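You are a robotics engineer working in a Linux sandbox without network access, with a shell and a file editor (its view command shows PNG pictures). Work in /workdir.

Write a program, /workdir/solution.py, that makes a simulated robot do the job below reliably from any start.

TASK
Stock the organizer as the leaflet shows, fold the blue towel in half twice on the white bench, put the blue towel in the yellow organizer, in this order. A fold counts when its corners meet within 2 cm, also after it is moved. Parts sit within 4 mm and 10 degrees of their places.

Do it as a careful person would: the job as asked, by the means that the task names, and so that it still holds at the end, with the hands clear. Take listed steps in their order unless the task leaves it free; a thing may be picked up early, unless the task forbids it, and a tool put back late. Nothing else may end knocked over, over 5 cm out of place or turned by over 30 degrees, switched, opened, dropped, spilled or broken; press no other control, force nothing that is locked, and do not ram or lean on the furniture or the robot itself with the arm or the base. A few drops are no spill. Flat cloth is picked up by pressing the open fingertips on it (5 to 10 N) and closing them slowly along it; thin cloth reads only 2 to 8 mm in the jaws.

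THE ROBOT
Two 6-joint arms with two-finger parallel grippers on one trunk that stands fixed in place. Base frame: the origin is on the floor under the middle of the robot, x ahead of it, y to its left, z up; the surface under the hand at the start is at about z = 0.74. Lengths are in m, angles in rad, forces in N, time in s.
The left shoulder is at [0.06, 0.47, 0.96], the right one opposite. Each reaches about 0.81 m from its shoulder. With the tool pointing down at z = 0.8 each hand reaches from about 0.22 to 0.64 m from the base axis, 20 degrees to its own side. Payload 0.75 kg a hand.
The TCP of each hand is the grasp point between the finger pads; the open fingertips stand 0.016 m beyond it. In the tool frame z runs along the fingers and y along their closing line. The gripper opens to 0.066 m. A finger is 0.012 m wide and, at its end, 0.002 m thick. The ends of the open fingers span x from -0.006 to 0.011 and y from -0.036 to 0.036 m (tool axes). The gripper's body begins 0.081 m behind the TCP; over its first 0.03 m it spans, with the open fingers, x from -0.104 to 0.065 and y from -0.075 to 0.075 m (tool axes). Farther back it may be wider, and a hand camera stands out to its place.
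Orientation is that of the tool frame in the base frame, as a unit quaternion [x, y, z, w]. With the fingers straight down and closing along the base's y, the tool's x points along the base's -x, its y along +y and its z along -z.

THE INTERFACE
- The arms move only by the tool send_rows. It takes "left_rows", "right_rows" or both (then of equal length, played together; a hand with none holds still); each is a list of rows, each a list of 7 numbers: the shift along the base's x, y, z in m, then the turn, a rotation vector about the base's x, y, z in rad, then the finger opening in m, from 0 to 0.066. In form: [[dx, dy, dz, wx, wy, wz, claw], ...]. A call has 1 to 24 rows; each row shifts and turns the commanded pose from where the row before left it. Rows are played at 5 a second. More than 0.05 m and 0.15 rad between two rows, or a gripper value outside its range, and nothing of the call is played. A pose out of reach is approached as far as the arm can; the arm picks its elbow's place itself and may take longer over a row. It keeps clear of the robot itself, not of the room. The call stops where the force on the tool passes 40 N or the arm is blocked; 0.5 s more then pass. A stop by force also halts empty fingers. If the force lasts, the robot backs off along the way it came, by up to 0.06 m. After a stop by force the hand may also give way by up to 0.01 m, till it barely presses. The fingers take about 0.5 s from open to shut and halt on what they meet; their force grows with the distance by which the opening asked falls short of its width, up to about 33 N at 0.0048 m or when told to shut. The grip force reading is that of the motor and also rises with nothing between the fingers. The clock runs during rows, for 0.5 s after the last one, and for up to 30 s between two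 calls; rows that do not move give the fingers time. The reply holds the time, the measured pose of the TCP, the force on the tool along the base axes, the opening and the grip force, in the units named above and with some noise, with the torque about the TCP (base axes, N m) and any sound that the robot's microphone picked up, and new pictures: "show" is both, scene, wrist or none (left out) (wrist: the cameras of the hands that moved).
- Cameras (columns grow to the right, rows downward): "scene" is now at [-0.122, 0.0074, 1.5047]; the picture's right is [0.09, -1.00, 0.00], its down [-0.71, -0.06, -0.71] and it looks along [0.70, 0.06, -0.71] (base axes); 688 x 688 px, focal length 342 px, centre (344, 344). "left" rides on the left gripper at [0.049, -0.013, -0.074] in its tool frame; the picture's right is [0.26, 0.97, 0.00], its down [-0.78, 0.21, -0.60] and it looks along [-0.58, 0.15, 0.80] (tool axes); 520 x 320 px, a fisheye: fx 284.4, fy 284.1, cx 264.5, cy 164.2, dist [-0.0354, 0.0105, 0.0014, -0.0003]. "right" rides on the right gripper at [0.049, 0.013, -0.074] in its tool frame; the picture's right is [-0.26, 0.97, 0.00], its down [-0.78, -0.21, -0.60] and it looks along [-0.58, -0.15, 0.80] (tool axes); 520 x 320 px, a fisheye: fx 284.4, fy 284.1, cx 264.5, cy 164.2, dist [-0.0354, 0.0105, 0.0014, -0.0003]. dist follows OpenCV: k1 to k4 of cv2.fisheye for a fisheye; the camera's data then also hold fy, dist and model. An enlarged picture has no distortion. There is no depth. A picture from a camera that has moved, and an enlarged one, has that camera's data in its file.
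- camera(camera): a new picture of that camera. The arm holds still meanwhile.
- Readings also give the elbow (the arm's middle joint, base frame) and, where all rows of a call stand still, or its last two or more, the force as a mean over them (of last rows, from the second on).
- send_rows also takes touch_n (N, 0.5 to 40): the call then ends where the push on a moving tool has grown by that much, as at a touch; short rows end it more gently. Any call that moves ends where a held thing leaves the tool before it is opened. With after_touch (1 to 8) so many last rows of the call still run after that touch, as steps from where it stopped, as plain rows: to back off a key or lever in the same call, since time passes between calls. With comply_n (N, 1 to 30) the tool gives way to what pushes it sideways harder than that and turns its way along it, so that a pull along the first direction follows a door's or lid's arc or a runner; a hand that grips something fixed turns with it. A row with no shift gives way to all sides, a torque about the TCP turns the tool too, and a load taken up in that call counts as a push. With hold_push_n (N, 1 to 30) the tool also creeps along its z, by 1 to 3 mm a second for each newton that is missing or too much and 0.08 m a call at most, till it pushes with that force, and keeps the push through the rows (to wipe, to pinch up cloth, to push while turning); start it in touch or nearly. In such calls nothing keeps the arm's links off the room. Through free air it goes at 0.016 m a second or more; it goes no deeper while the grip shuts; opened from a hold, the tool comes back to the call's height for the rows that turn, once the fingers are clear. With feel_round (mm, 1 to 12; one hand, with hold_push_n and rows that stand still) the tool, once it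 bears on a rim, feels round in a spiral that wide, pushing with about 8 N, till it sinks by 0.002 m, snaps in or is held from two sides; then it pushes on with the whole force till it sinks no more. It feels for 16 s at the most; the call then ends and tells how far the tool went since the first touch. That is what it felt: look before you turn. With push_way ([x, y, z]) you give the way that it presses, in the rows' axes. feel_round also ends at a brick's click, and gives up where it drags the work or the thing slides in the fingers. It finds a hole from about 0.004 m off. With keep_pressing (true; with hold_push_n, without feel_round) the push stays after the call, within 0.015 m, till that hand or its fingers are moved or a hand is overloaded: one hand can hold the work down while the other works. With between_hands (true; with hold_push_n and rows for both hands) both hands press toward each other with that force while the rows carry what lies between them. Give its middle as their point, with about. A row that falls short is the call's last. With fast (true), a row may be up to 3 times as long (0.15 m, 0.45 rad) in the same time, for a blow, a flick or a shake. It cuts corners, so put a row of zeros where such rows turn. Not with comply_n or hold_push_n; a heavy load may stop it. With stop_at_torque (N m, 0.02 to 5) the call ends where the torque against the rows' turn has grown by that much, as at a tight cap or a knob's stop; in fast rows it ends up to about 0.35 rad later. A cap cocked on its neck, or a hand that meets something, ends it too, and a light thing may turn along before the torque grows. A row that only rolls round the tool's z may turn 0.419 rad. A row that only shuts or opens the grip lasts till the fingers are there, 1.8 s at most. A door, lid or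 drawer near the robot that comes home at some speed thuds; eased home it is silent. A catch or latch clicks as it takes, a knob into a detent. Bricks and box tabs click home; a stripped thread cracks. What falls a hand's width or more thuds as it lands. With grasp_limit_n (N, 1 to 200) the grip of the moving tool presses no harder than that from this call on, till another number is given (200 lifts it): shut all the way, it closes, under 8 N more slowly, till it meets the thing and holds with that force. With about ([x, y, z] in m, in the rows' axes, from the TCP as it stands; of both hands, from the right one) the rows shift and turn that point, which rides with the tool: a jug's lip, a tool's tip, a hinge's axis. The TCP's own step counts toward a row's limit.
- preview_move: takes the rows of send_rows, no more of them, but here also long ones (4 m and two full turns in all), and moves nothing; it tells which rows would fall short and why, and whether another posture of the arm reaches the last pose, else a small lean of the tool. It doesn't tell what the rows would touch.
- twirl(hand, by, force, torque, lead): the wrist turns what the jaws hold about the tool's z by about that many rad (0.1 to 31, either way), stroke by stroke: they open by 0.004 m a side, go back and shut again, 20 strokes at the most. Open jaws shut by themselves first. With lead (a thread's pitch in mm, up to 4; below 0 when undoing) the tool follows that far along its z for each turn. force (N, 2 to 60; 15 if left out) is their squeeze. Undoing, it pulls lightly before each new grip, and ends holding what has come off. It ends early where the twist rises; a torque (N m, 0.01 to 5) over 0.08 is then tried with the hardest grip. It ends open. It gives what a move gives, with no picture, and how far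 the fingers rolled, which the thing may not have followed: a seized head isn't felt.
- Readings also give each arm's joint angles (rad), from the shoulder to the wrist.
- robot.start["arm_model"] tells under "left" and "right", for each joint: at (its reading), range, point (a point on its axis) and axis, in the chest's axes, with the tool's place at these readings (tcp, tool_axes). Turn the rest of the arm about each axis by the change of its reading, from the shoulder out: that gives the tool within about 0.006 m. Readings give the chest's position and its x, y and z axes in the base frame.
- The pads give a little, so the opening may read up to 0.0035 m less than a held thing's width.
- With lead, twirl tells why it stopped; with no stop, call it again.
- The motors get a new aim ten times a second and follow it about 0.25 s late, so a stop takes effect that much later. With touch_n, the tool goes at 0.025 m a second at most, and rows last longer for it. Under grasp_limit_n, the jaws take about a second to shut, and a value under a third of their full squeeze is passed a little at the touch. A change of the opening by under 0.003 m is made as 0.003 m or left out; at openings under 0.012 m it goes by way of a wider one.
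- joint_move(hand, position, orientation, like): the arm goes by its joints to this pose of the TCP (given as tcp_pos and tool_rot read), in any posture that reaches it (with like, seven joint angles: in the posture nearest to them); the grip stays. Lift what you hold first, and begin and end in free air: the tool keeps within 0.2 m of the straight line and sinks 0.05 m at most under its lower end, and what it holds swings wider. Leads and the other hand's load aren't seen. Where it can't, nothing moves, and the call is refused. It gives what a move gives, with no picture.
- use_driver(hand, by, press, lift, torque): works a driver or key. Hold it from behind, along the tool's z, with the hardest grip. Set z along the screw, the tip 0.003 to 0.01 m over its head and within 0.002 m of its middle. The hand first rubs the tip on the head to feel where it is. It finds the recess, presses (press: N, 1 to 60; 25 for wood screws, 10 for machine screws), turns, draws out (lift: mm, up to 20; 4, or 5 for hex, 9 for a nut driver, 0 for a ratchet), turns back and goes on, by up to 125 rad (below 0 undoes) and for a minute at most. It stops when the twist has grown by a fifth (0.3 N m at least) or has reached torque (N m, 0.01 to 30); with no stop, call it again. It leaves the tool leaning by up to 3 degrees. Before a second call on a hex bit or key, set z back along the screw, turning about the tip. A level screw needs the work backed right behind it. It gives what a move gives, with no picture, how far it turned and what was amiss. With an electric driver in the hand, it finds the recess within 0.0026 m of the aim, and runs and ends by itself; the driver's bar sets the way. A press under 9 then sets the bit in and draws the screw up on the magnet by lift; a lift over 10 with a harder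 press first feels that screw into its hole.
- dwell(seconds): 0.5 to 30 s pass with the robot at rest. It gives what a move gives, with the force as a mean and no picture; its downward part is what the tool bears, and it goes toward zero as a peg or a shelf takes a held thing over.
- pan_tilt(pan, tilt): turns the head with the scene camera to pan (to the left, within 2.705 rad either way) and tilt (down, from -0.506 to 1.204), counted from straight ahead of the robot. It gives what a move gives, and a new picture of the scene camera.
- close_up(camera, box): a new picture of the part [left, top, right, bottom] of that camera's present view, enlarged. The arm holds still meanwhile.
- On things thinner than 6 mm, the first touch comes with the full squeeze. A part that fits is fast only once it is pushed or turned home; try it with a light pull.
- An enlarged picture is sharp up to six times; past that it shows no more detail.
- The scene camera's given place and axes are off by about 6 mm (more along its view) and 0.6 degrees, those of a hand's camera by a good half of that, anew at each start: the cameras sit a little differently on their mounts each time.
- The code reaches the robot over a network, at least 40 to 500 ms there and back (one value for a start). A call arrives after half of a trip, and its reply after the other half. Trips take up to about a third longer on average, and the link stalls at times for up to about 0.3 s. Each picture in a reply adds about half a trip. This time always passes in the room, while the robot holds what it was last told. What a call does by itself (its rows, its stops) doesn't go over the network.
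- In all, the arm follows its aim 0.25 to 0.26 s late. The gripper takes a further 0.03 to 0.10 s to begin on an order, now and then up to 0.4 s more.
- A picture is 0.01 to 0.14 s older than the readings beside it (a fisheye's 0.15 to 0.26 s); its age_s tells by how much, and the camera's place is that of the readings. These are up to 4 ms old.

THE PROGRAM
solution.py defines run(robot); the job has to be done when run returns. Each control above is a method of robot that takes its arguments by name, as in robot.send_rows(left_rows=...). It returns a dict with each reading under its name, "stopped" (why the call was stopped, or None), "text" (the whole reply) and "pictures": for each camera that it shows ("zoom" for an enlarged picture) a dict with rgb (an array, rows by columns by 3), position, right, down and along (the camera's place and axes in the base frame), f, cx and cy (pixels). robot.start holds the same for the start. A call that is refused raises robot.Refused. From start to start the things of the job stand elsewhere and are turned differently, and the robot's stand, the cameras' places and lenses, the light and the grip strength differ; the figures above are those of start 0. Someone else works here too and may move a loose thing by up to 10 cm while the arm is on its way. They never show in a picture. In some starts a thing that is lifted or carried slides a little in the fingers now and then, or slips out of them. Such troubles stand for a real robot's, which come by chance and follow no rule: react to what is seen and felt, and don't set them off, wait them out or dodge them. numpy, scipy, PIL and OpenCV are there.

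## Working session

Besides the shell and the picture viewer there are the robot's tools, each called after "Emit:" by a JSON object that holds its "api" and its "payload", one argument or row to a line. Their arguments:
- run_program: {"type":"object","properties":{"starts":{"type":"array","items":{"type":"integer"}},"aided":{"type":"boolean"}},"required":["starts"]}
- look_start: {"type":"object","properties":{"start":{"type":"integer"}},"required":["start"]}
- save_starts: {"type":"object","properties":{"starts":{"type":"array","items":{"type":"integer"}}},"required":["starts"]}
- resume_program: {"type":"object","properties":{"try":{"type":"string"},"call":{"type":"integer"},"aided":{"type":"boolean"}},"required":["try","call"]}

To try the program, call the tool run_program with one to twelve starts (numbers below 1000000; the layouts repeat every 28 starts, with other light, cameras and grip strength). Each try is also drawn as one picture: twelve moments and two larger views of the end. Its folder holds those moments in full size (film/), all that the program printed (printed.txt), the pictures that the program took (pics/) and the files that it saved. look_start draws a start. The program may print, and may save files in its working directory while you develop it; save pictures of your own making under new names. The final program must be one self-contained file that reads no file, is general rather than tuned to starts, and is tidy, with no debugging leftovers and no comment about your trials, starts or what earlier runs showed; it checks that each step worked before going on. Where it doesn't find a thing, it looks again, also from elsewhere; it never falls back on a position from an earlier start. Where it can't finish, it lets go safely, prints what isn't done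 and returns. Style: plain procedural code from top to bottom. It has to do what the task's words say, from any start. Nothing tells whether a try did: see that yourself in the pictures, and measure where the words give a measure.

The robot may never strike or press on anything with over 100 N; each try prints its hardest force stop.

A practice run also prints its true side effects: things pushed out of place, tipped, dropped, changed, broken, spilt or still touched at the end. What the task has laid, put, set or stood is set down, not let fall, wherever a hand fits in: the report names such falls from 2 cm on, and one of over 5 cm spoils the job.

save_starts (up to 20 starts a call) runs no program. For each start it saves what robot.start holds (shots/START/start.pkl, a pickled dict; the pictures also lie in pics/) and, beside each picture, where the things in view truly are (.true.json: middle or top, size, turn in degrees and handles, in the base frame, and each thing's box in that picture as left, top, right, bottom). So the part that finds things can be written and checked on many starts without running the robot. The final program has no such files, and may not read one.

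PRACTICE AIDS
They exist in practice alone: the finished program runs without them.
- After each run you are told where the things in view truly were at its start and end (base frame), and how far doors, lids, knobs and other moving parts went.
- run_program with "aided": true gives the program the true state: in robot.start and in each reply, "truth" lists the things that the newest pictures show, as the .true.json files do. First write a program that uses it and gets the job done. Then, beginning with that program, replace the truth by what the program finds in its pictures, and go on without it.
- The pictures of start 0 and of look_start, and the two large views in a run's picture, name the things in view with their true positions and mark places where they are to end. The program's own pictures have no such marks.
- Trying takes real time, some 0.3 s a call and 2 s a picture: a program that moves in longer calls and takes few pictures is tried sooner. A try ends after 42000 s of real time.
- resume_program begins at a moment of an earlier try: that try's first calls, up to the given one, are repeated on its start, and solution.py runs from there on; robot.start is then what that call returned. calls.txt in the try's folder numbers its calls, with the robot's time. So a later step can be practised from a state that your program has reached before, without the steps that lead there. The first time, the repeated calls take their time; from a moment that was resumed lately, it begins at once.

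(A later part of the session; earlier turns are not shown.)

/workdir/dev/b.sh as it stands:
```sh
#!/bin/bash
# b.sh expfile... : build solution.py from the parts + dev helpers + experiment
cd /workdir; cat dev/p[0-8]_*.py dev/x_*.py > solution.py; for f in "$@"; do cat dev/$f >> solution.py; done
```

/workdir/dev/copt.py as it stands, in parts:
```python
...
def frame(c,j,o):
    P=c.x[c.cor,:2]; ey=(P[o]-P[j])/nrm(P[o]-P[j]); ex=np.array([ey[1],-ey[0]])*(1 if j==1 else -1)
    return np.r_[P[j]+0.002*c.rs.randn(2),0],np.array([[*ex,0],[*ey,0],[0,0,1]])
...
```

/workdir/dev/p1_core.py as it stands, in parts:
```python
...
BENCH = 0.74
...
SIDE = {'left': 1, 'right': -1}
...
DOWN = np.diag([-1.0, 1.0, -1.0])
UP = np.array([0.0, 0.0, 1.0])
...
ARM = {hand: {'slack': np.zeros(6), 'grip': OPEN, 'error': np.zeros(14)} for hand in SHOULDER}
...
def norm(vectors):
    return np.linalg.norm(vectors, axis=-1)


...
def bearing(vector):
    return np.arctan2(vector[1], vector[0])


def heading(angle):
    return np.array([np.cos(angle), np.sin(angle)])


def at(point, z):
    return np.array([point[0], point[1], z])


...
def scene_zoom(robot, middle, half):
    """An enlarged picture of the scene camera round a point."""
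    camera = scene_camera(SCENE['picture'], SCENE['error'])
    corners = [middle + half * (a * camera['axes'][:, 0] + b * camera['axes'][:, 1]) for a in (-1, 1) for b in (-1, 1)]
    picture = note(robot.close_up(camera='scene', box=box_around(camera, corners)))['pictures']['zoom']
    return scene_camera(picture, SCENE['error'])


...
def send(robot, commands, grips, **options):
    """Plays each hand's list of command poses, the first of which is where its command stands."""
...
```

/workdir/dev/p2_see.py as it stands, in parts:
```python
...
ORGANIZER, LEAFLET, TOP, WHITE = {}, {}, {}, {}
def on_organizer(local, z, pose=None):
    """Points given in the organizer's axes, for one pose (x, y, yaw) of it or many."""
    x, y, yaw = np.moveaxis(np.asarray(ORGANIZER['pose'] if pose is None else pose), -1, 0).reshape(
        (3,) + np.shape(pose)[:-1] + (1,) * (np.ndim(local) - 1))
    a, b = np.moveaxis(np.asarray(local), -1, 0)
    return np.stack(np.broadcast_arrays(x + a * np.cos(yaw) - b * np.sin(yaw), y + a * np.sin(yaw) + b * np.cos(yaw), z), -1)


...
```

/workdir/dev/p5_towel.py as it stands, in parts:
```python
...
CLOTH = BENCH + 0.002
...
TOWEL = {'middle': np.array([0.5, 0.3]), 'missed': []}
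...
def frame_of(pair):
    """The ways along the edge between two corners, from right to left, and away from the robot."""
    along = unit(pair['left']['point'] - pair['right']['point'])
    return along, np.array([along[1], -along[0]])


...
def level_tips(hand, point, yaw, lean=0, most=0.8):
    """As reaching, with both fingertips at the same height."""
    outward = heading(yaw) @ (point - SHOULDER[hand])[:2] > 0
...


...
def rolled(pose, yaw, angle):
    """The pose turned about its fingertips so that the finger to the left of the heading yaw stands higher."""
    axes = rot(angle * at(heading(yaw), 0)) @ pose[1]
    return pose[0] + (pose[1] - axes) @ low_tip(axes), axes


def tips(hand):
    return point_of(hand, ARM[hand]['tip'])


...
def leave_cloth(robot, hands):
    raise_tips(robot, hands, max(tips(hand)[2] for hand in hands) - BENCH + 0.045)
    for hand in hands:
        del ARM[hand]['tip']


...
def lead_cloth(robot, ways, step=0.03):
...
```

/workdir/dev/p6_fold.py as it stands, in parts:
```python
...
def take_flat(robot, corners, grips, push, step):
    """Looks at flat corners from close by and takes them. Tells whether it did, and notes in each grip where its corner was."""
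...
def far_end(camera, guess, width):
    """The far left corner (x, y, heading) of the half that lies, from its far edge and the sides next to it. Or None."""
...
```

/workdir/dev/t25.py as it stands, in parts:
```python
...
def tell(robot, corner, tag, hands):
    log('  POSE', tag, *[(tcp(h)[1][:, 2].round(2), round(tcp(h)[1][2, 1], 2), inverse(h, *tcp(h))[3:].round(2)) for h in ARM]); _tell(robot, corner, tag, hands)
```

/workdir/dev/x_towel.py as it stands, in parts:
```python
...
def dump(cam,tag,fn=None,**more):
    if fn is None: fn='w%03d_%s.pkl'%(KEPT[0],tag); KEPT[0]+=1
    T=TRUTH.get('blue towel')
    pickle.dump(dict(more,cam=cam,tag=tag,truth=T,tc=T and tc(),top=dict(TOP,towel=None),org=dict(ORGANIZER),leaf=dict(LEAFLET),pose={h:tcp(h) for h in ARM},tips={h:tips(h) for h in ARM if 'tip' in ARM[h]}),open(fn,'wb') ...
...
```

View /workdir/view/a.png

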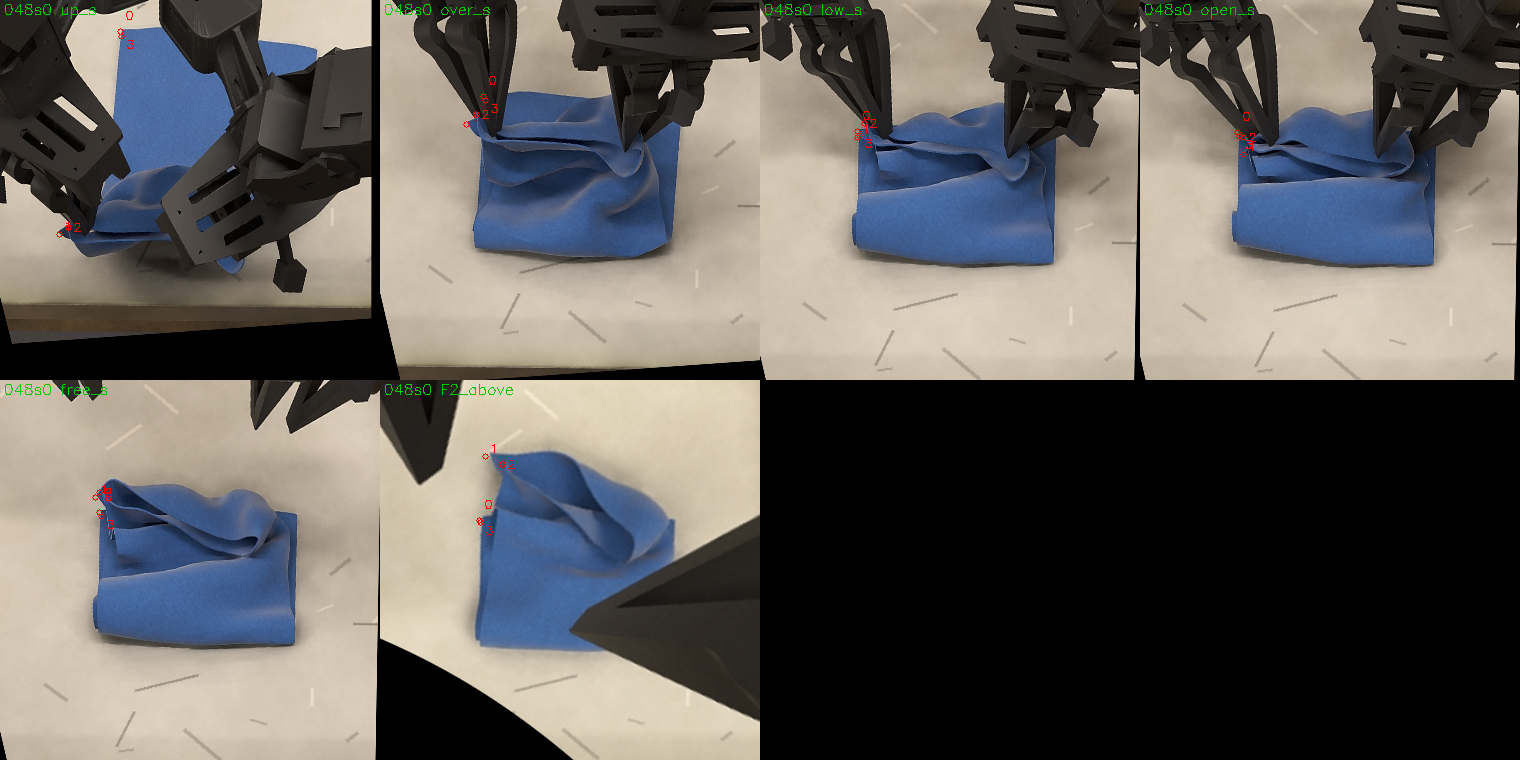

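```bash
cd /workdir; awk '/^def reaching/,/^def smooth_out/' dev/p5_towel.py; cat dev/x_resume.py
```

```text
def reaching(hand, point, yaw, lean=0, pitch=0, toward=None, most=1.2, tip=None):
    """The pose with the fingertips at a point that leans so much, or more or less toward a heading as the reach asks for. Or None."""
    toward = bearing(point - SHOULDER[hand]) if toward is None else toward
    more = np.arange(-max(lean, 0), most, 0.02)
    axes = rot_z(toward) @ rot_y(-more) @ rot_z(-toward) @ rot_y(pitch) @ tool(yaw, lean)
    positions = point - np.einsum('nij,nj->ni', axes, low_tip(axes) if tip is None else tip + 0 * axes[:, 0])
    fine = reaches(hand, positions, axes) & reaches(hand, positions - 0.008 * UP, axes)
    fine &= positions[:, 2] + (axes[:, 2] @ BODY_CORNERS.T).min(1) > BENCH + 0.006
    best = np.argmin(np.abs(more) + 25 * strain(hand, positions, axes) + 10 * ~fine)
    return (positions[best], axes[best]) if fine.any() else None


def level_tips(hand, point, yaw, lean=0, most=0.8):
    """As reaching, with both fingertips at the same height."""
    outward = heading(yaw) @ (point - SHOULDER[hand])[:2] > 0
    return reaching(hand, point, yaw, lean, 0, yaw if outward else yaw + np.pi, most - lean if outward else min(most, 0.5))


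def effort(hand, pose):
    return np.arccos(min(-pose[1][2, 2], 1)) + 15 * strain(hand, *pose)


def rolled(pose, yaw, angle):
    """The pose turned about its fingertips so that the finger to the left of the heading yaw stands higher."""
    axes = rot(angle * at(heading(yaw), 0)) @ pose[1]
    return pose[0] + (pose[1] - axes) @ low_tip(axes), axes


def tips(hand):
    return point_of(hand, ARM[hand]['tip'])


def holds_cloth(hand):
    return 'tip' in ARM[hand] and ARM[hand]['width'] > 0.0008


def follow_on(robot, paths, **options):
    """Follows the paths to their ends, also where the joints' friction is read as a force and stops the call."""
    count, done = max(map(len, paths.values())), 0
    paths = {hand: [tcp(hand)] + path + path[-1:] * (count - len(path)) for hand, path in paths.items()}
    for _ in range(3):
        reply = follow(robot, {hand: path[done + 1:] for hand, path in paths.items()}, **options)
        if not reply['stopped']:
            break
        done = min(np.argmin(sum(norm([pose[0] for pose in path] - tcp(hand)[0]) for hand, path in paths.items())), count - 1)
    return reply


def hover(robot, grips, show='wrist'):
    """Brings each hand's open fingertips over the pose of its grip. Returns the hands' cameras."""
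    paths = {}
    for hand, grip in grips.items():
        (position, axes), path = grip['pose'], [tcp(hand)]
        if norm((path[0][0] - position)[:2]) > 0.05:
            path += line(hand, path[-1], (at(position, 0.89) - 0.03 * axes[:, 2] * [1, 1, 0], axes), 0.048)
        paths[hand] = path[1:] + line(hand, path[-1], (position + 0.035 * UP, axes), 0.048)
        ARM[hand]['grip'] = grip['opening']
    if not show:
        return follow_on(robot, paths)
    pictures = follow_on(robot, paths, show=show)['pictures']
    return {hand: hand_camera(pictures[hand], hand, ARM[hand]['read'], ARM[hand]['error']) if hand in pictures
            else hand_view(robot, hand) for hand in grips}


def press_down(robot, grips):
    """Sets the fingertips down from just over their poses, making up for where the joints' friction leaves them."""
    poses = {hand: grip['pose'] for hand, grip in grips.items()}
    follow(robot, {hand: line(hand, tcp(hand), (position + 0.01 * UP, axes), 0.02) for hand, (position, axes) in poses.items()})
    follow(robot, {hand: line(hand, tcp(hand), (position - at(0.5 * (tcp(hand)[0] - position), 0.007), axes), 0.007)
                   for hand, (position, axes) in poses.items()})
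    for hand, grip in grips.items():
        ARM[hand].update(tip=low_tip(grip['pose'][1]), yaw=grip['yaw'], lean=grip.get('lean', 0), pitch=0)
    log('    down', *[(mm(tcp(hand)[0] - p), mm(turn_between(a, tcp(hand)[1]))) for hand, (p, a) in poses.items()])


def rub(robot, goals, push, step=0.007):
    """Moves each hand's fingers slowly to an opening while their tips press and drift by a shift."""
    start = {hand: ARM[hand]['grip'] for hand in goals}
    shares = np.linspace(0, 1, int(max(abs(opening - start[hand]) for hand, (opening, _) in goals.items()) / step) + 2)
    for _ in range(2):
        shares = np.r_[shares[0], shares[0], shares, 1]
        reply = send(robot, {hand: [(share * at(drift, 0), DOWN) for share in shares] for hand, (_, drift) in goals.items()},
                     {hand: start[hand] + (opening - start[hand]) * shares[1:] for hand, (opening, _) in goals.items()},
                     hold_push_n=push, push_way=[0, 0, -1])
        if not reply['stopped']:
            break
        done = min((ARM[hand]['width'] - start[hand]) / (opening - start[hand]) for hand, (opening, _) in goals.items())
        shares = np.unique(np.r_[shares[shares > done], 1])
    for hand, (opening, _) in goals.items():
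        ARM[hand]['slack'][1], ARM[hand]['grip'] = 1, opening


def raise_tips(robot, hands, height):
    follow_on(robot, {hand: line(hand, tcp(hand), (tcp(hand)[0] + (BENCH + height - tips(hand)[2]) * UP, tcp(hand)[1]), 0.012)
                      for hand in hands})


def leave_cloth(robot, hands):
    raise_tips(robot, hands, max(tips(hand)[2] for hand in hands) - BENCH + 0.045)
    for hand in hands:
        del ARM[hand]['tip']


def let_go(robot, hands, opening=0.03):
    send(robot, {hand: [ARM[hand]['read']] * 3 for hand in hands}, {hand: [0.012, opening] for hand in hands})
    leave_cloth(robot, hands)


def close_on_cloth(robot, grips, push=7, step=0.007):
    """Presses the open fingertips down and closes them slowly. Tells whether all of them hold cloth, and else lets go."""
    press_down(robot, grips)
    rub(robot, {hand: (0, grip['drift']) for hand, grip in grips.items()}, push, step)
    raise_tips(robot, grips, 0.014)
    log('    closed', *[(hand, ARM[hand]['width'], nearest_true(tips(hand))) for hand in grips])
    if all(map(holds_cloth, grips)):
        return True
    let_go(robot, list(grips))
    return False


def grip_yaw(hand, corner, turn, across=False):
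    """The yaw for taking a corner that is then turned by so much, closing along its middle line or across it. Or None."""
    point, options = at(corner['point'] + (0.024 if across else 0.008) * corner['inward'], CLOTH), []
    outward = bearing(point - SHOULDER[hand])
    for skew in (0, 0.25, -0.25) + (0.5, -0.5) * across:
        for half in (0, np.pi):
            yaw = outward + wrap(bearing(corner['inward']) + np.pi / 2 * (not across) + skew + half - outward)
            pose = level_tips(hand, point, yaw, most=0.8 if across else 0.5)
            twist = max(abs(yaw - outward), abs(yaw + turn - outward))
            if pose is not None and twist < 2.6:
                options.append((effort(hand, pose) + abs(skew) + 0.1 * twist, yaw))
    return min(options, default=(0, None))[1]


def can_take(hand, corner, turn):
    return (room_at(corner['point']) > 0.01 and organizer_gap(corner['point']) > 0.035
            and any(grip_yaw(hand, corner, turn, across) is not None for across in (False, True)))


def nip(robot, hand, corner, turn):
    """Takes a corner by its tip, with one finger on the cloth and the other pressed on the bench just outside it."""
    corner, yaw = dict(corner), grip_yaw(hand, corner, turn)
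    if yaw is None:
        return False
    side = np.sign(heading(yaw + np.pi / 2) @ corner['inward'])
    for bite in (0.026, 0.03):
        middle = bite * corner['inward'] - (bite + 0.01) / 2 * side * heading(yaw + np.pi / 2)
        pose = level_tips(hand, at(corner['point'] + middle, CLOTH), yaw, most=0.56)
        grip = {'pose': pose, 'yaw': yaw, 'opening': bite + 0.01, 'drift': (0, 0)}
        seen = None if pose is None else corner_in(hover(robot, {hand: grip})[hand], corner)
        if seen is None:
            log('   nip: not seen', hand, pose is None)
            break
        log('   nip', hand, 'seen', mm(seen - corner['point']), 'effort %.2f' % effort(hand, pose), nearest_true(at(seen, CLOTH)))
        grip['pose'] = rolled((pose[0] + at(seen - corner['point'], 0), pose[1]), yaw, 0.05 * side)
        ARM[hand]['inner'] = side
        if close_on_cloth(robot, {hand: grip}, step=0.013):
            return True
        corner['point'] = seen
    return False


def pinch(robot, hand, corner, turn, inset=0.026):
    """Takes a corner with a finger on either side of it."""
    yaw = grip_yaw(hand, corner, turn, across=True)
    pose = None if yaw is None else level_tips(hand, at(corner['point'] + inset * corner['inward'], CLOTH), yaw)
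    if pose is None:
        return False
    log('   pinch', hand, 'effort %.2f' % effort(hand, pose), nearest_true(at(corner['point'], CLOTH)))
    grips, ARM[hand]['inner'] = {hand: {'pose': pose, 'yaw': yaw, 'opening': OPEN, 'drift': (0, 0)}}, 0
    return corner_in(hover(robot, grips)[hand], corner) is not None and close_on_cloth(robot, grips, step=0.013)


def take_corner(robot, hand, corner, turn):
    if nip(robot, hand, corner, turn) or pinch(robot, hand, corner, turn) or pinch(robot, hand, corner, turn, 0.036):
        return True
    TOWEL['missed'].append(corner['point'])
    return False


def lead_cloth(robot, ways, step=0.03):
    """Leads the held cloth through each hand's points (x, y, z, yaw and maybe lean and pitch). Tells whether all of them still hold it."""
    starts = {hand: [*tips(hand), ARM[hand]['yaw'], ARM[hand]['lean'], ARM[hand]['pitch']] for hand in ways}
    ways = {hand: np.array([starts[hand]] + [[*point, *starts[hand][len(point):]] for point in way]) for hand, way in ways.items()}
    lengths = np.max([norm(np.diff(way, axis=0) * [1, 1, 1, 0.2, 0.2, 0.2]) for way in ways.values()], axis=0)
    along = np.r_[0, np.cumsum(lengths + 1e-6)]
    shares, paths = np.linspace(0, along[-1], int(along[-1] / step) + 2)[1:], {}
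    for hand, way in ways.items():
        paths[hand] = [tcp(hand)]
        for point in np.column_stack([np.interp(shares, along, column) for column in way.T]):
            pose = reaching(hand, point[:3], *point[3:], tip=ARM[hand]['tip'])
            if pose is None: log('    OUT OF REACH', hand, point)  #dev
            paths[hand].append(pose or paths[hand][-1])
        ARM[hand]['yaw'], ARM[hand]['lean'], ARM[hand]['pitch'] = way[-1, 3:]
    follow_on(robot, {hand: path[1:] for hand, path in paths.items()})
    return all(map(holds_cloth, ways))


def smooth_out(robot, hands):

def resumed(robot, dumpfile):
    note(robot.start); note(robot.dwell(seconds=0.5))
    A,S,V=pickle.load(open('/workdir/cache/cal%d.pkl'%start_no(),'rb')); SCENE.update(S)
    for h in ARM: ARM[h]['error']=A[h]['error']; ARM[h]['fingers']=A[h]['fingers']; ARM[h]['grip']=min(ARM[h]['width'],OPEN)
    SCENE['picture']=note(robot.camera(camera='scene'))['pictures']['scene']
    D=pickle.load(open('/workdir/runs/'+dumpfile,'rb')); TOP.update(D['top']); ORGANIZER.update(D['org']); LEAFLET.update(D['leaf'])
    WHITE.update(scene=white_of(SCENE['bench']), left=white_of(V['left']), right=white_of(V['right']))
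    OFFS.append((D['tc'][0]-np.array(D['truth']['own_corners'])[0])[:2]); TOWEL['middle']=D['tc'].mean(0)[:2]
def peek(robot, tag, hands=(), half=0.2, at_=None):
    p = np.mean([tcp(h)[0] for h in hands], 0) - [0, 0, 0.03] if at_ is None else at_
    dump(scene_zoom(robot, p, half), tag + '_s')
    for h in hands: dump(hand_view(robot, h), tag + '_' + h[0])
    log('  ', tag, mm(tc()) if 'blue towel' in TRUTH else '', [ARM[h]['width'] for h in hands], true_gaps())
def tell(robot, corner, tag, hands):
    def rel(p): return str(mm((p[:2] - corner[:2]) @ rot_z(corner[2])[:2, :2]) + mm(p[2] - BENCH)).replace(' ', '')
    dump(scene_zoom(robot, on_organizer((-0.06, -0.07), CLOTH + 0.02, corner), 0.17), tag + '_s')
    for h in hands: dump(hand_view(robot, h), tag + '_' + h[0])
    log('      ' + tag, *[rel(tips(h)) for h in ARM if 'tip' in ARM[h]], '|', *[rel(p) for p in (tc() if 'blue towel' in TRUTH else [])])
def spread4():
    if 'blue towel' not in TRUTH: return ''
    T = tc(); return 'MAX %d' % (1e3 * norm(T[:, None] - T).max())
def from_above(robot, outline, tag, hand='left'):
    middle = at(box_of(outline)[0], CLOTH); yaw = bearing(middle - SHOULDER[hand]); axes = tool(yaw, -0.3)
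    mount = ARM[hand]['camera']; position = middle + [0, 0, 0.27] - 0.08 * at(heading(yaw), 0) - axes @ mount['pos']
    while not reaches(hand, position, axes) and position[0] > 0.2:
        position = position - 0.01 * at(heading(yaw), 0); axes = rot(-0.035 * at(heading(yaw + np.pi / 2), 0)) @ axes
    move(robot, hand, position, axes, 0.048, grip=OPEN); dump(hand_view(robot, hand), tag + '_above')
```

```bash
cd /workdir; sed -n 1,215p dev/p1_core.py
```

```text
import cv2
import numpy as np
from scipy.optimize import least_squares
from scipy.spatial import cKDTree
from scipy.spatial.transform import Rotation

# ---------------------------------------------------------------- the robot and the bench

BENCH = 0.74
SHOULDER = {'left': np.array([0.06, 0.47, 0.96]), 'right': np.array([0.06, -0.47, 0.96])}
SIDE = {'left': 1, 'right': -1}
UPPER_ARM, BEND, FOREARM, HAND = np.hypot(0.0595, 0.3), np.arctan2(0.0595, 0.3), 0.3, 0.1998
REACH = 0.59                 # the farthest that the wrist is sent from the shoulder
TIP = 0.016                  # the fingertips beyond the TCP
OPEN = 0.066
DOWN = np.diag([-1.0, 1.0, -1.0])
UP = np.array([0.0, 0.0, 1.0])

# What is known of each arm (readings, friction state, calibration) and of the scene camera.
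ARM = {hand: {'slack': np.zeros(6), 'grip': OPEN, 'error': np.zeros(14)} for hand in SHOULDER}
SCENE = {'error': np.zeros(6)}


class GiveUp(Exception):
    """A step can't be finished."""


# ---------------------------------------------------------------- geometry

def rot(vector):
    return Rotation.from_rotvec(vector).as_matrix()


def rot_y(angle):
    return rot(np.multiply.outer(angle, [0, 1, 0]).reshape(-1, 3)).reshape(np.shape(angle) + (3, 3))


def rot_z(angle):
    return rot(np.multiply.outer(angle, [0, 0, 1]).reshape(-1, 3)).reshape(np.shape(angle) + (3, 3))


def norm(vectors):
    return np.linalg.norm(vectors, axis=-1)


def unit(vectors):
    return vectors / np.maximum(norm(vectors), 1e-12)[..., None]


def wrap(angle):
    return (angle + np.pi) % (2 * np.pi) - np.pi


def bearing(vector):
    return np.arctan2(vector[1], vector[0])


def heading(angle):
    return np.array([np.cos(angle), np.sin(angle)])


def at(point, z):
    return np.array([point[0], point[1], z])


def tool(yaw, tilt=0.0):
    """Fingers down, closing across the heading yaw, their tips tilted toward that heading."""
    return rot_z(yaw) @ rot_y(-tilt) @ DOWN


def turn_between(a, b):
    return Rotation.from_matrix(b @ a.T).as_rotvec()


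def yaw_of(hand, pose):
    """The hand's yaw, counted so that it lies within the wrist's range round the arm's own bearing."""
    outward = bearing(pose[0] - HAND * pose[1][:, 2] - SHOULDER[hand])
    return outward + wrap(bearing(pose[1][:, 1]) - np.pi / 2 - outward)


def line(hand, start, end, step=0.035, turn=0.13):
    """Poses between two poses, without the first, with the wrist going straight."""
    wrist, swing = start[0] - HAND * start[1][:, 2], yaw_of(hand, end) - yaw_of(hand, start)
    shift, lean = end[0] - HAND * end[1][:, 2] - wrist, turn_between(start[1], rot_z(-swing) @ end[1])
    count = max(1, int(np.ceil(max(norm(end[0] - start[0]) / step, np.hypot(swing, norm(lean)) / turn))))
    shares = np.arange(1, count + 1) / count
    turned = rot_z(swing * shares) @ rot(np.outer(shares, lean)) @ start[1]
    return list(zip(wrist + np.outer(shares, shift) + HAND * turned[..., 2], turned))


# ---------------------------------------------------------------- the arm's model

def forward(hand, q):
    upper = rot_z(q[0]) @ rot_y(q[1])
    fore = upper @ rot_y(q[2])
    axes = fore @ rot_z(q[3]) @ rot_y(q[4]) @ rot_z(q[5])
    return SHOULDER[hand] + upper @ [0.0595, 0, 0.3] + FOREARM * fore[:, 2] + HAND * axes[:, 2], axes


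def inverse(hand, position, axes):
    """The joint angles for a pose, or for many."""
    wrist = position - HAND * axes[..., 2] - SHOULDER[hand]
    fold = np.arccos(np.clip((norm(wrist) ** 2 - UPPER_ARM ** 2 - FOREARM ** 2) / (2 * UPPER_ARM * FOREARM), -1, 1))
    waist = np.arctan2(wrist[..., 1], wrist[..., 0])
    pitch = (np.arctan2(norm(wrist[..., :2]), wrist[..., 2]) + fold
             - np.arctan2(FOREARM * np.sin(fold), UPPER_ARM + FOREARM * np.cos(fold)))
    rest = np.swapaxes(rot_z(waist) @ rot_y(pitch), -1, -2) @ axes
    return np.stack([waist, pitch - fold - BEND, fold + BEND, np.arctan2(rest[..., 1, 2], rest[..., 0, 2]),
                     np.arccos(np.clip(rest[..., 2, 2], -1, 1)), np.arctan2(rest[..., 2, 1], -rest[..., 2, 0])], -1)


def reaches(hand, position, axes, reach=REACH):
    span = norm(position - HAND * axes[..., 2] - SHOULDER[hand])
    q = np.abs(inverse(hand, position, axes))
    return (0.16 < span) & (span < reach) & (q[..., 3] < 1.6) & (0.25 < q[..., 4]) & (q[..., 4] < 2.08) & (q[..., 5] < 2.9)


def joint_error(q, error):
    """How far the joints truly are from their readings: an offset each, and a sag under the arm's weight."""
    upper, fore, hand = np.sin([q[1] + BEND, q[1] + q[2], q[1] + q[2] + q[4]])
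    sag = error[12:14] * [(upper + 0.7 * fore + 0.15 * hand) / 1.5 - 0.8, fore + 0.2 * hand - 1]
    return error[:6] + [0, sag[0], sag[1], 0, 0, 0]


def true_pose(hand, read, error):
    q = inverse(hand, *read)
    return forward(hand, q + joint_error(q, error))


def read_joints(hand, pose):
    """The joint readings at which the tool truly has this pose."""
    q, error = inverse(hand, *pose), ARM[hand]['error']
    return q - joint_error(q - joint_error(q, error), error)


def lead(q, slack):
    """How far the command has to run ahead of the joints, slack being the way (-1 to 1) they last went."""
    out = UPPER_ARM * np.sin(q[1] + BEND) + FOREARM * np.sin(q[1] + q[2]) + HAND * np.sin(q[1] + q[2] + q[4])
    band = np.array([0.002, np.interp(out, [0.3, 0.4, 0.55], [0.013, 0.016, 0.02]), 0.007, 0.002, 0.002, 0.001])
    return slack * band + [0, np.interp(out, [0.35, 0.55], [0, -0.016]), 0, 0, 0, 0]


def tcp(hand):
    return true_pose(hand, ARM[hand]['read'], ARM[hand]['error'])


# ---------------------------------------------------------------- cameras

def given_camera(picture):
    camera = dict(picture, pos=np.array(picture['position']))
    camera['axes'] = np.column_stack([picture['right'], picture['down'], picture['along']])
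    return camera


def scene_camera(picture, error):
    camera = given_camera(picture)
    camera.update(pos=camera['pos'] + error[:3], axes=rot(error[3:]) @ camera['axes'])
    return camera


def hand_camera(picture, hand, read, error):
    camera = given_camera(picture)
    position, axes = true_pose(hand, read, error)
    camera.update(pos=position + axes @ ((camera['pos'] - read[0]) @ read[1] + error[6:9]),
                  axes=axes @ rot(error[9:12]) @ read[1].T @ camera['axes'])
    return camera


def lens(camera, angle):
    return 1 + sum(k * angle ** (2 * i + 2) for i, k in enumerate(camera['dist']))


def project(camera, points):
    local = (points - camera['pos']) @ camera['axes']
    if 'dist' in camera:
        radius = np.maximum(norm(local[..., :2]), 1e-9)
        angle = np.arctan2(radius, local[..., 2])
        scale = angle * lens(camera, angle) / radius
    else:
        scale = 1 / np.maximum(local[..., 2], 1e-6)
    return local[..., :2] * scale[..., None] * [camera['f'], camera.get('fy', camera['f'])] + [camera['cx'], camera['cy']]


def rays(camera, pixels):
    flat = (np.asarray(pixels) - [camera['cx'], camera['cy']]) / [camera['f'], camera.get('fy', camera['f'])]
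    depth = np.ones(flat.shape[:-1])
    if 'dist' in camera:
        angle = bent = np.maximum(norm(flat), 1e-9)
        for _ in range(6):
            angle = bent / lens(camera, angle)
        depth = bent / np.tan(angle)
    return unit(np.concatenate([flat, depth[..., None]], -1)) @ camera['axes'].T


def on_level(origin, directions, z=BENCH):
    return origin + directions * ((z - origin[2]) / np.minimum(directions[..., 2], -0.05))[..., None]


def sample(camera, points, image=None, outside=0):
    """The picture's values where these points (a grid) appear in it."""
    pixels = project(camera, points).astype(np.float32)
    return cv2.remap(camera['rgb'] if image is None else image, pixels[..., 0], pixels[..., 1], cv2.INTER_LINEAR,
                     borderValue=outside)


def level_grid(middle, half, pitch, z=BENCH):
    steps = np.arange(-half, half, pitch)
    return np.stack(np.broadcast_arrays(middle[0] + steps[:, None], middle[1] + steps[None], z), -1)


def box_around(camera, points):
    pixels = project(camera, np.asarray(points))
    size = camera['rgb'].shape[1::-1]
    low, high = np.clip(pixels.min(0), 0, np.subtract(size, 12)), np.clip(pixels.max(0), 12, size)
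    return [int(low[0]), int(low[1]), int(max(high[0], low[0] + 12)), int(max(high[1], low[1] + 12))]
```

```bash
cd /workdir; cat dev/t25.py; cat dev/p4_slide.py | sed -n 1,40p; awk '/^def smooth_out/,/^def plan_drag/' dev/p5_towel.py; awk '/^def corner_in/,/^def reaching/' dev/p5_towel.py
```

```text
_run = run
def rect(x0, y0, x1, y1, turn=0):
    P = np.array([(x0, y0), (x1, y0), (x1, y1), (x0, y1)]); P = P.mean(0) + (P - P.mean(0)) @ rot_z(turn)[:2, :2].T
    return np.vstack([np.linspace(a, b, int(norm(a - b) / 0.002), endpoint=False) for a, b in zip(P, np.roll(P, -1, 0))])
def far_end(camera, guess, width): return guess + [0, 0, 0.03]
def run(robot):
    global look_at_towel, towel_outline, corner_in, shove
    D = pickle.load(open('/workdir/runs/026_start0/top02.pkl', 'rb')); TOP.update(D['top'])
    import inspect
    S = {'now': rect(0.29, 0.01, 0.62, 0.305) if 'all' in pop() else rect(0.31, 0.0, 0.48, 0.3)}
    def look_at_towel(robot):
        stand_aside(robot); TOWEL['camera'] = D['cam']; return S['now']
    _shove = shove
    def shove(robot, point, end, turn, level=CLOTH):
        ok = _shove(robot, point, end, turn, level)
        if ok: S['now'] = end + (S['now'] - point) @ rot_z(turn)[:2, :2].T
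        return ok
    def after(name, now):
        f = globals()[name]
        def g(*a, **k): r = f(*a, **k); S['now'] = now; return r
        globals()[name] = g
    after('fold_first', rect(0.31, 0.0, 0.48, 0.3)); after('fold_second', rect(0.31, 0.03, 0.46, 0.197))
    for n in ('draw_into_tray', 'draw_by_pile'):
        if n in globals(): after(n, rect(0.48, -0.31, 0.65, -0.16))
    towel_outline = lambda cam: rect(0.31, 0.0, 0.48, 0.3)
    corner_in = lambda cam, corner, w=0: corner['point'] + 0.002
    _run(robot)
_fo = follow
def follow(robot, paths, grip=None, **o):
    if len(paths) == 2:
        G = gripper_points(0.03)[::3]; g = [cKDTree(a[0] + G @ a[1].T).query(b[0] + G @ b[1].T)[0].min() for a, b in zip(paths['left'], paths['right'])]
        if min(g) < 0.045: log('      PATHGAP', mm(g), mm(paths['left'][-1][0]), mm(paths['right'][-1][0]))
    return _fo(robot, paths, grip, **o)
_tell = tell
def tell(robot, corner, tag, hands):
    log('  POSE', tag, *[(tcp(h)[1][:, 2].round(2), round(tcp(h)[1][2, 1], 2), inverse(h, *tcp(h))[3:].round(2)) for h in ARM]); _tell(robot, corner, tag, hands)


# ---------------------------------------------------------------- making room on the bench

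ASIDE = {'left': (np.array([0.3, 0.6, 0.93]), tool(0.3)), 'right': (np.array([0.27, -0.47, 0.97]), tool(0.3))}
EASY_REACH = 0.56            # a more stretched arm reads its own friction as a high force
SPIN = 0.028                 # pushed this far (m) beside its centre of mass, the organizer turns by 1 rad per m


def cross(a, b):
    return a[..., 0] * b[..., 1] - a[..., 1] * b[..., 0]


def low_tip(axes):
    """The lowest point of the fingertips, in the tool's axes."""
    return np.stack(np.broadcast_arrays(0.002 + 0.006 * np.clip(-axes[..., 2, 0] / 0.1, -1, 1), 0, TIP), -1)


def strain(hand, positions, axes):
    return np.maximum(norm(positions - HAND * axes[..., 2] - SHOULDER[hand]) - EASY_REACH, 0)


def stand_aside(robot):
    """Takes the empty hands out of the scene camera's view of the bench's middle."""
    for _ in range(2):
        paths = {}
        for hand in ARM:
            position, axes = tcp(hand)
            if norm(position - ASIDE[hand][0]) > 0.04 and 'tip' not in ARM[hand]:
                clear = position + max(0.92 - position[2], 0) * (UP - 0.5 * axes[:, 2] * [1, 1, 0]), axes
                paths[hand] = line(hand, (position, axes), clear, 0.048) + line(hand, clear, ASIDE[hand], 0.048)
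        if paths:
            follow(robot, paths)


def leaflet_gap(points):
    behind, aside = np.moveaxis((points[..., :2] - LEAFLET['pose'][:2]) @ rot_z(LEAFLET['pose'][2])[:2, :2], -1, 0)
    return np.maximum(-behind, np.abs(aside) - 0.21)


def smooth_out(robot, hands):
    """Sets the held corners down where they are and lets go, stroking those that are held by their tips outward."""
    for _ in range(2):
        if max(abs(tips(hand)[2] - CLOTH - 0.004) for hand in hands) > 0.003:
            lead_cloth(robot, {hand: [[*tips(hand)[:2], CLOTH + 0.004, ARM[hand]['yaw']]] for hand in hands}, 0.012)
    send(robot, {hand: [ARM[hand]['read']] * 2 for hand in hands}, {hand: [0.009] for hand in hands})
    ends = {hand: tips(hand)[:2] - 0.017 * ARM[hand]['inner'] * heading(ARM[hand]['yaw'] + np.pi / 2) for hand in hands}
    lead_cloth(robot, {hand: [[*end, CLOTH + z, ARM[hand]['yaw']] for z in (0.003, -0.003)] for hand, end in ends.items()}, 0.007)
    let_go(robot, hands, 0.016)


def shove(robot, point, end, turn, level=CLOTH):
    """Presses the open fingertips on the towel and slides and turns it with them. Tells whether a hand reaches."""
    turn += np.clip(0.6 * turn, -0.25, 0.25)
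    shares = np.linspace(0, 1, int(max(norm(end - point) / 0.02, abs(turn) / 0.1)) + 2)

    def path(hand, yaw, shares):
        return [level_tips(hand, at(point + share * (end - point), level), yaw + share * turn) for share in shares]

    options = []
    for hand in ARM:
        for yaw in bearing((point + end) / 2 - SHOULDER[hand][:2]) - turn / 2 + np.linspace(-1.2, 1.2, 9):
            poses = path(hand, yaw, np.linspace(0, 1, 7))
            if all(pose is not None for pose in poses):
                options.append((max(effort(hand, pose) for pose in poses), hand, yaw))
    if not options:
        return False
    _, hand, yaw = min(options)
    poses = [pose for pose in path(hand, yaw, shares) if pose is not None]
    grips = {hand: {'pose': (poses[0][0] + 0.002 * UP, poses[0][1]), 'yaw': yaw, 'opening': OPEN}}
    hover(robot, grips)
    press_down(robot, grips)
    lower = min(tips(hand)[2] - level - 0.002, 0.01) * UP
    follow(robot, {hand: [(position + lower, axes) for position, axes in poses[:1] + poses]}, hold_push_n=14, push_way=[0, 0, -1])
    log('   shoved', hand, mm(tcp(hand)[0] - poses[-1][0]), mm(turn_between(poses[-1][1], tcp(hand)[1])), ARM[hand]['force'])
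    leave_cloth(robot, [hand])
    TOWEL['middle'] = end
    return True


# ---------------------------------------------------------------- pulling the towel open

def room_at(points):
    """How far points are inside the free part of the bench."""
    return np.min([bench_margin(points), organizer_gap(points), leaflet_gap(points)], axis=0)


def within_reach(hand, points):
    return (0.2 < norm(points - SHOULDER[hand][:2])) & (norm(points - SHOULDER[hand][:2]) < 0.655)


def worth_trying(outline):
    """The outline's corners, those counting less where a grip has failed."""
    return [dict(corner, quality=corner['quality'] * 0.2 ** sum(norm(corner['point'] - point) < 0.03 for point in TOWEL['missed']))
            for corner in outline_corners(outline)]


def trail(body, way, lengths):
    """A flat thing is dragged by a point, its middle lying at body from there. Returns its turn and its travel."""
    arm = 1.2 * norm(body)
    before = wrap(bearing(-body) - way)
    after = 2 * np.arctan(np.tan(before / 2) * np.exp(-lengths / arm))
    return after - before, lengths + arm * np.log(np.cos(before / 2) ** 2 / np.cos(after / 2) ** 2)


def possible_drags(hand, hull, centre, corner):
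    """For each drag by this corner that the room allows: its end, the towel's turn and the towel's travel."""
    point, lengths, drags = corner['point'], np.arange(0.04, 0.5, 0.025), []
    least = min(room_at(hull).min() - 0.02, 0.0)
    for way in bearing(point - centre) + np.radians(np.arange(-90, 91, 10)):
        turns, travels = trail(centre - point, way, lengths)
        ends = point + lengths[:, None] * heading(way)
        hulls = ends[:, None] + (hull - point) @ np.swapaxes(rot_z(turns), 1, 2)[:, :2, :2]
        fine = (room_at(hulls).min(1) > least) & (room_at(ends) > 0.035) & within_reach(hand, ends) & (organizer_gap(ends) > 0.055)
        for k in range(np.argmin(np.r_[fine, False])):
            drags.append({'hand': hand, 'corner': corner, 'end': ends[k], 'turn': turns[k], 'travel': travels[k],
                          'way': way, 'hull': hulls[k], 'body': centre - point})
    return drags


def carried(drag, points):
    return drag['end'] + (points - drag['corner']['point']) @ rot_z(drag['turn'])[:2, :2].T


def plan_drag(outline, history):
def corner_in(camera, corner):
    """Where a camera shows this corner, or None."""
    grid = level_grid(corner['point'], 0.032, 0.0005, CLOTH)
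    blue = cv2.morphologyEx(is_blue(sample(camera, grid)).astype(np.uint8), cv2.MORPH_OPEN, np.ones((3, 3)))
    shifts = grid[blue > 0, :2] - corner['point']
    if len(shifts) < 200:
        return None
    depth = shifts @ corner['inward'] + 0.3 * np.abs(cross(shifts, corner['inward']))
    shift = shifts[depth < depth.min() + 0.001].mean(0)
    return corner['point'] + shift if norm(shift) < 0.025 else None


# ---------------------------------------------------------------- handling cloth

BODY_CORNERS = np.array([np.add(middle, np.multiply(half, (x, y, 1))) for middle, half in BODY for x in (-1, 1) for y in (-1, 1)])


def reaching(hand, point, yaw, lean=0, pitch=0, toward=None, most=1.2, tip=None):
```

```bash
cd /workdir; cp dev/p6_fold.py dev/old_p6_048.py; cat > dev/y_nip2.py <<'EOF'

def nipping(hand, pair, lean):
    along, ahead = frame_of(pair)
    yaw, bite, roll = bearing(ahead) - SIDE[hand] * np.pi / 2, PAR.get('bite', 0.037), PAR.get('roll', 0.1)
    opening = bite + 0.014
    point = pair[hand]['point'] - SIDE[hand] * PAR.get('b', 0.022) * along + (bite - opening / 2) * ahead
    pose = level_tips(hand, at(point, CLOTH + 0.001), yaw, lean, 0.95)
    return pose and {'pose': rolled(pose, yaw, SIDE[hand] * roll), 'yaw': yaw, 'lean': lean, 'opening': opening, 'drift': opening / 2 * ahead}

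_pair_grips = pair_grips
def pair_grips(pair, layers):
    if layers == 1: return _pair_grips(pair, 1)
    grips = {hand: nipping(hand, pair, lean) for hand, lean in zip(ARM, PAR.get('leans', (0.45, 0.7)))}
    return grips if all(grips.values()) else None

def fold_second(robot, pair, length, breadth):
    def lead(frame, stations, narrower=0, step=0.02):
        width = norm(tips('left') - tips('right')) - narrower
        return lead_cloth(robot, {hand: [[*on_organizer((x, -PAR.get('b', 0.022) - k * width), BENCH + z, frame), frame[2] - SIDE[hand] * np.pi / 2, ARM[hand]['lean'], pitch]
                                         for x, z, pitch in stations] for k, hand in enumerate(ARM)}, step)
    def look(guess):
        camera = scene_zoom(robot, on_organizer((-0.05, -0.07), CLOTH + 0.02, guess), 0.17); dump(camera, 'up_s')
        return far_end(camera, guess, breadth)
    grips = pair_grips(pair, 2)
    if not take_flat(robot, pair, grips, PAR.get('push', 12), 0.007):
        return False
    guess = np.array([max(TOP['edges'][0] + 0.17, 0.455), pair['left']['point'][1], -0.05])
    held = lead(guess, [(tips('left')[0] - guess[0] - 0.015, 0.04, -0.1), (-0.18, 0.085, 0)], 0.002)
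    corner = look(guess) if held else None
    tell(robot, guess if corner is None else corner, 'held', list(ARM))
    held = held and lead(guess if corner is None else corner, [(-0.14, 0.088, 0.1), (-0.09, 0.06, 0.25)])
    corner = look(guess) if corner is None and held else corner
    if corner is None: corner = guess
    tell(robot, corner, 'over', [])
    P = PAR.get('P', 0.3)
    for x, z in ((-0.05, 0.032), (-PAR.get('a', 0.033), PAR.get('z', 0.016))):
        lead(corner, [(x, z, P)], 0, 0.013)
    tell(robot, corner, 'low', list(ARM))
    send(robot, {hand: [(0.012 * s * at(heading(corner[2]), 0) + 0.004 * s * UP, DOWN) if s else (np.zeros(3), DOWN) for s in (0, 0.2, 0.6, 1, 1)] for hand in ARM}, {hand: [0.012, 0.035, 0.06, 0.06] for hand in ARM})
    tell(robot, corner, 'open', list(ARM))
    lead(corner, [(-0.015, 0.016, 0), (0.03, 0.014, 0)], 0, 0.013)
    tell(robot, corner, 'swept', list(ARM))
    leave_cloth(robot, list(ARM))
    TOWEL['middle'] = on_organizer((-length / 4, -breadth / 2), 0, corner)[:2]
    return True
EOF
awk '/^def send/,/^def move_through/' dev/p1_core.py; awk '/^def frame_of/,/^def box_of/' dev/p5_towel.py; grep -n "^BODY" -A4 dev/p3_stock.py
dev/b.sh y_nip2.py e25.py t25.py; V=0 python3 dev/mock.py 0 >/dev/null 2>&1; grep -E "PATHGAP|REACH|STOP|POSE|Error|closed" /tmp/mock/999_start0/log.txt | cut -c1-230 | head -30
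```

```text
def send(robot, commands, grips, **options):
    """Plays each hand's list of command poses, the first of which is where its command stands."""
    rows = {hand: [] for hand in commands}
    for k in range(1, len(next(iter(commands.values())))):
        steps = {hand: np.r_[poses[k][0] - poses[k - 1][0], turn_between(poses[k - 1][1], poses[k][1])]
                 for hand, poses in commands.items()}
        parts = int(max(max(norm(s[:3]) / 0.049, norm(s[3:]) / 0.147) for s in steps.values())) + 1
        for hand, step in steps.items():
            rows[hand] += [[*map(float, step / parts), float(grips[hand][k - 1])]] * parts
    count = len(next(iter(rows.values())))
    for first in range(0, count, 24):
        asked = {hand + '_rows': rows[hand][first:first + 24] for hand in rows}
        asked.update({name: value for name, value in options.items() if name != 'show' or first + 24 >= count})
        reply = note(robot.send_rows(**asked))
        for hand in rows:
            ARM[hand]['grip'] = asked[hand + '_rows'][-1][6]
        if reply['stopped']:
            break
    return reply


def follow(robot, paths, grip=None, **options):
    """Moves each hand through its true poses, with the command leading the joints by their friction."""
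    count = max(map(len, paths.values()))
    commands, grips = {}, {}
    for hand, path in paths.items():
        arm = ARM[hand]
        q = inverse(hand, *arm['read'])
        commands[hand] = [forward(hand, q + lead(q, arm['slack']))]
        for pose in path + path[-1:] * (count - len(path)):
            before, q = q, read_joints(hand, pose)
            arm['slack'] = np.clip(arm['slack'] + (q - before) / 0.0015, -1, 1)
            commands[hand].append(forward(hand, q + lead(q, arm['slack'])))
        grips[hand] = np.broadcast_to(arm['grip'] if grip is None else grip, count)
    return send(robot, commands, grips, **options)


def move(robot, hand, position, axes, step=0.035, **options):
    return follow(robot, {hand: line(hand, tcp(hand), (np.array(position, float), axes), step)}, **options)


def move_through(robot, hand, poses, step=0.035, **options):
def frame_of(pair):
    """The ways along the edge between two corners, from right to left, and away from the robot."""
    along = unit(pair['left']['point'] - pair['right']['point'])
    return along, np.array([along[1], -along[0]])


def box_of(outline):
6:BODY = [((0, 0, -0.096), (0.03, 0.075, 0.015)), ((0.056, 0, -0.082), (0.011, 0.025, 0.011)),
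7-        ((-0.07, 0, -0.12), (0.034, 0.025, 0.025)), ((0, 0, -0.16), (0.04, 0.035, 0.05))]
8-MAP = level_grid((0.55, 0.05), 0.8, 0.002)[200:-200]
9-MARGINS = {0.002: np.inf, 0.005: 3.0, 0.009: 1.0, 0.015: 0.3}    # what it costs to come closer to a thing
10-
34     closed ('left', 0.002, 'c1[72,100,-1]') ('right', 0.002, 'c1[66,220,-9]')
36   POSE held (array([-0.03, -0.43, -0.9 ]), np.float64(-0.01), array([-0.71,  0.54,  1.49])) (array([ 0.03,  0.64, -0.76]), np.float64(0.0), array([ 0.8 ,  0.37, -1.08]))
38   POSE over (array([-0.25, -0.42, -0.87]), np.float64(-0.27), array([-0.66,  0.93,  1.45])) (array([-0.19,  0.63, -0.76]), np.float64(0.26), array([ 0.86,  0.82, -1.13]))
41   POSE low (array([-0.28, -0.43, -0.86]), np.float64(-0.3), array([-0.64,  1.03,  1.47])) (array([-0.19,  0.69, -0.7 ]), np.float64(0.26), array([ 0.95,  0.87, -1.26]))
43   POSE open (array([-0.28, -0.43, -0.86]), np.float64(-0.3), array([-0.62,  1.06,  1.45])) (array([-0.19,  0.69, -0.7 ]), np.float64(0.26), array([ 0.92,  0.91, -1.23]))
45   POSE swept (array([-0.01, -0.43, -0.9 ]), np.float64(-0.01), array([-0.6 ,  0.78,  1.56])) (array([ 0.07,  0.71, -0.7 ]), np.float64(-0.07), array([ 0.88,  0.66, -1.42]))
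84     closed ('right', 0.002, 'c2[-26,261,-34]')
```

```bash
cd /workdir; echo '["n:T=2","n2:T=1","n3:T=2"]' > dev/queue.json; dev/b.sh y_nip2.py e25.py
```

```text
(no output)
```

Emit:
{"api": "resume_program", "payload": {
  "try": "026_start0",
  "call": 90,
  "aided": true
}}

```text
start 0: the program ran to its end; ended at 309 s after 67 calls; force stops 3, the hardest at 65 N; side effects: none; picture: runs/049_start0/film.png
truly, at the start (base frame, m): yellow organizer middle [0.462, 0.026, 0.755], turned -81.0 degrees; brass pipe nipple middle [0.318, -0.196, 0.759], turned -177.0 degrees; brass pipe nipple middle [0.632, -0.241, 0.765], turned 127.0 degrees; brass pipe nipple middle [0.553, -0.187, 0.772], turned 106.0 degrees; brass pipe nipple middle [0.576, -0.286, 0.778], turned -31.0 degrees; brass pipe nipple middle [0.661, -0.173, 0.784], turned -54.0 degrees; brass pipe nipple middle [0.438, -0.279, 0.791], turned -87.0 degrees; black pipe nipple middle [0.552, -0.35, 0.759], turned -84.0 degrees; black pipe nipple middle [0.343, -0.355, 0.765], turned -179.0 degrees; black pipe nipple middle [0.451, -0.177, 0.772], turned -65.0 degrees; black pipe nipple middle [0.296, -0.277, 0.778], turned 66.0 degrees; black pipe nipple middle [0.35, -0.257, 0.784], turned 119.0 degrees; black pipe nipple middle [0.504, -0.215, 0.791], turned 176.0 degrees; blue towel middle [0.475, 0.37, 0.755], its own corners [[0.439, 0.372, 0.741], [0.402, 0.289, 0.764], [0.508, 0.244, 0.741], [0.585, 0.468, 0.741]], 36% lying open; white bench top [0.595, 0.215, 0.74], turned -90.0 degrees; yellow organizer top [0.516, 0.034, 0.744], turned -81.0 degrees
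truly, at the end (base frame, m): yellow organizer middle [0.509, -0.238, 0.755], turned -81.0 degrees; brass pipe nipple middle [0.318, -0.196, 0.759], turned -177.0 degrees; brass pipe nipple middle [0.654, -0.355, 0.765], turned 128.0 degrees; brass pipe nipple middle [0.58, -0.367, 0.772], turned 111.0 degrees; brass pipe nipple middle [0.601, -0.364, 0.778], turned -8.0 degrees; brass pipe nipple middle [0.694, -0.348, 0.784], turned -63.0 degrees; brass pipe nipple middle [0.456, -0.387, 0.791], turned -92.0 degrees; black pipe nipple middle [0.557, -0.373, 0.759], turned -83.0 degrees; black pipe nipple middle [0.341, -0.359, 0.765], turned 176.0 degrees; black pipe nipple middle [0.485, -0.386, 0.772], turned -69.0 degrees; black pipe nipple middle [0.296, -0.277, 0.778], turned 66.0 degrees; black pipe nipple middle [0.374, -0.403, 0.784], turned 113.0 degrees; black pipe nipple middle [0.532, -0.378, 0.791], turned 171.0 degrees; blue towel middle [0.557, -0.212, 0.762], its own corners [[0.577, -0.335, 0.755], [0.586, -0.338, 0.756], [0.595, -0.332, 0.774], [0.538, -0.085, 0.755]], 24% lying open; white bench top [0.595, 0.215, 0.74], turned -90.0 degrees; yellow organizer top [0.564, -0.229, 0.744], turned -81.0 degrees
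```

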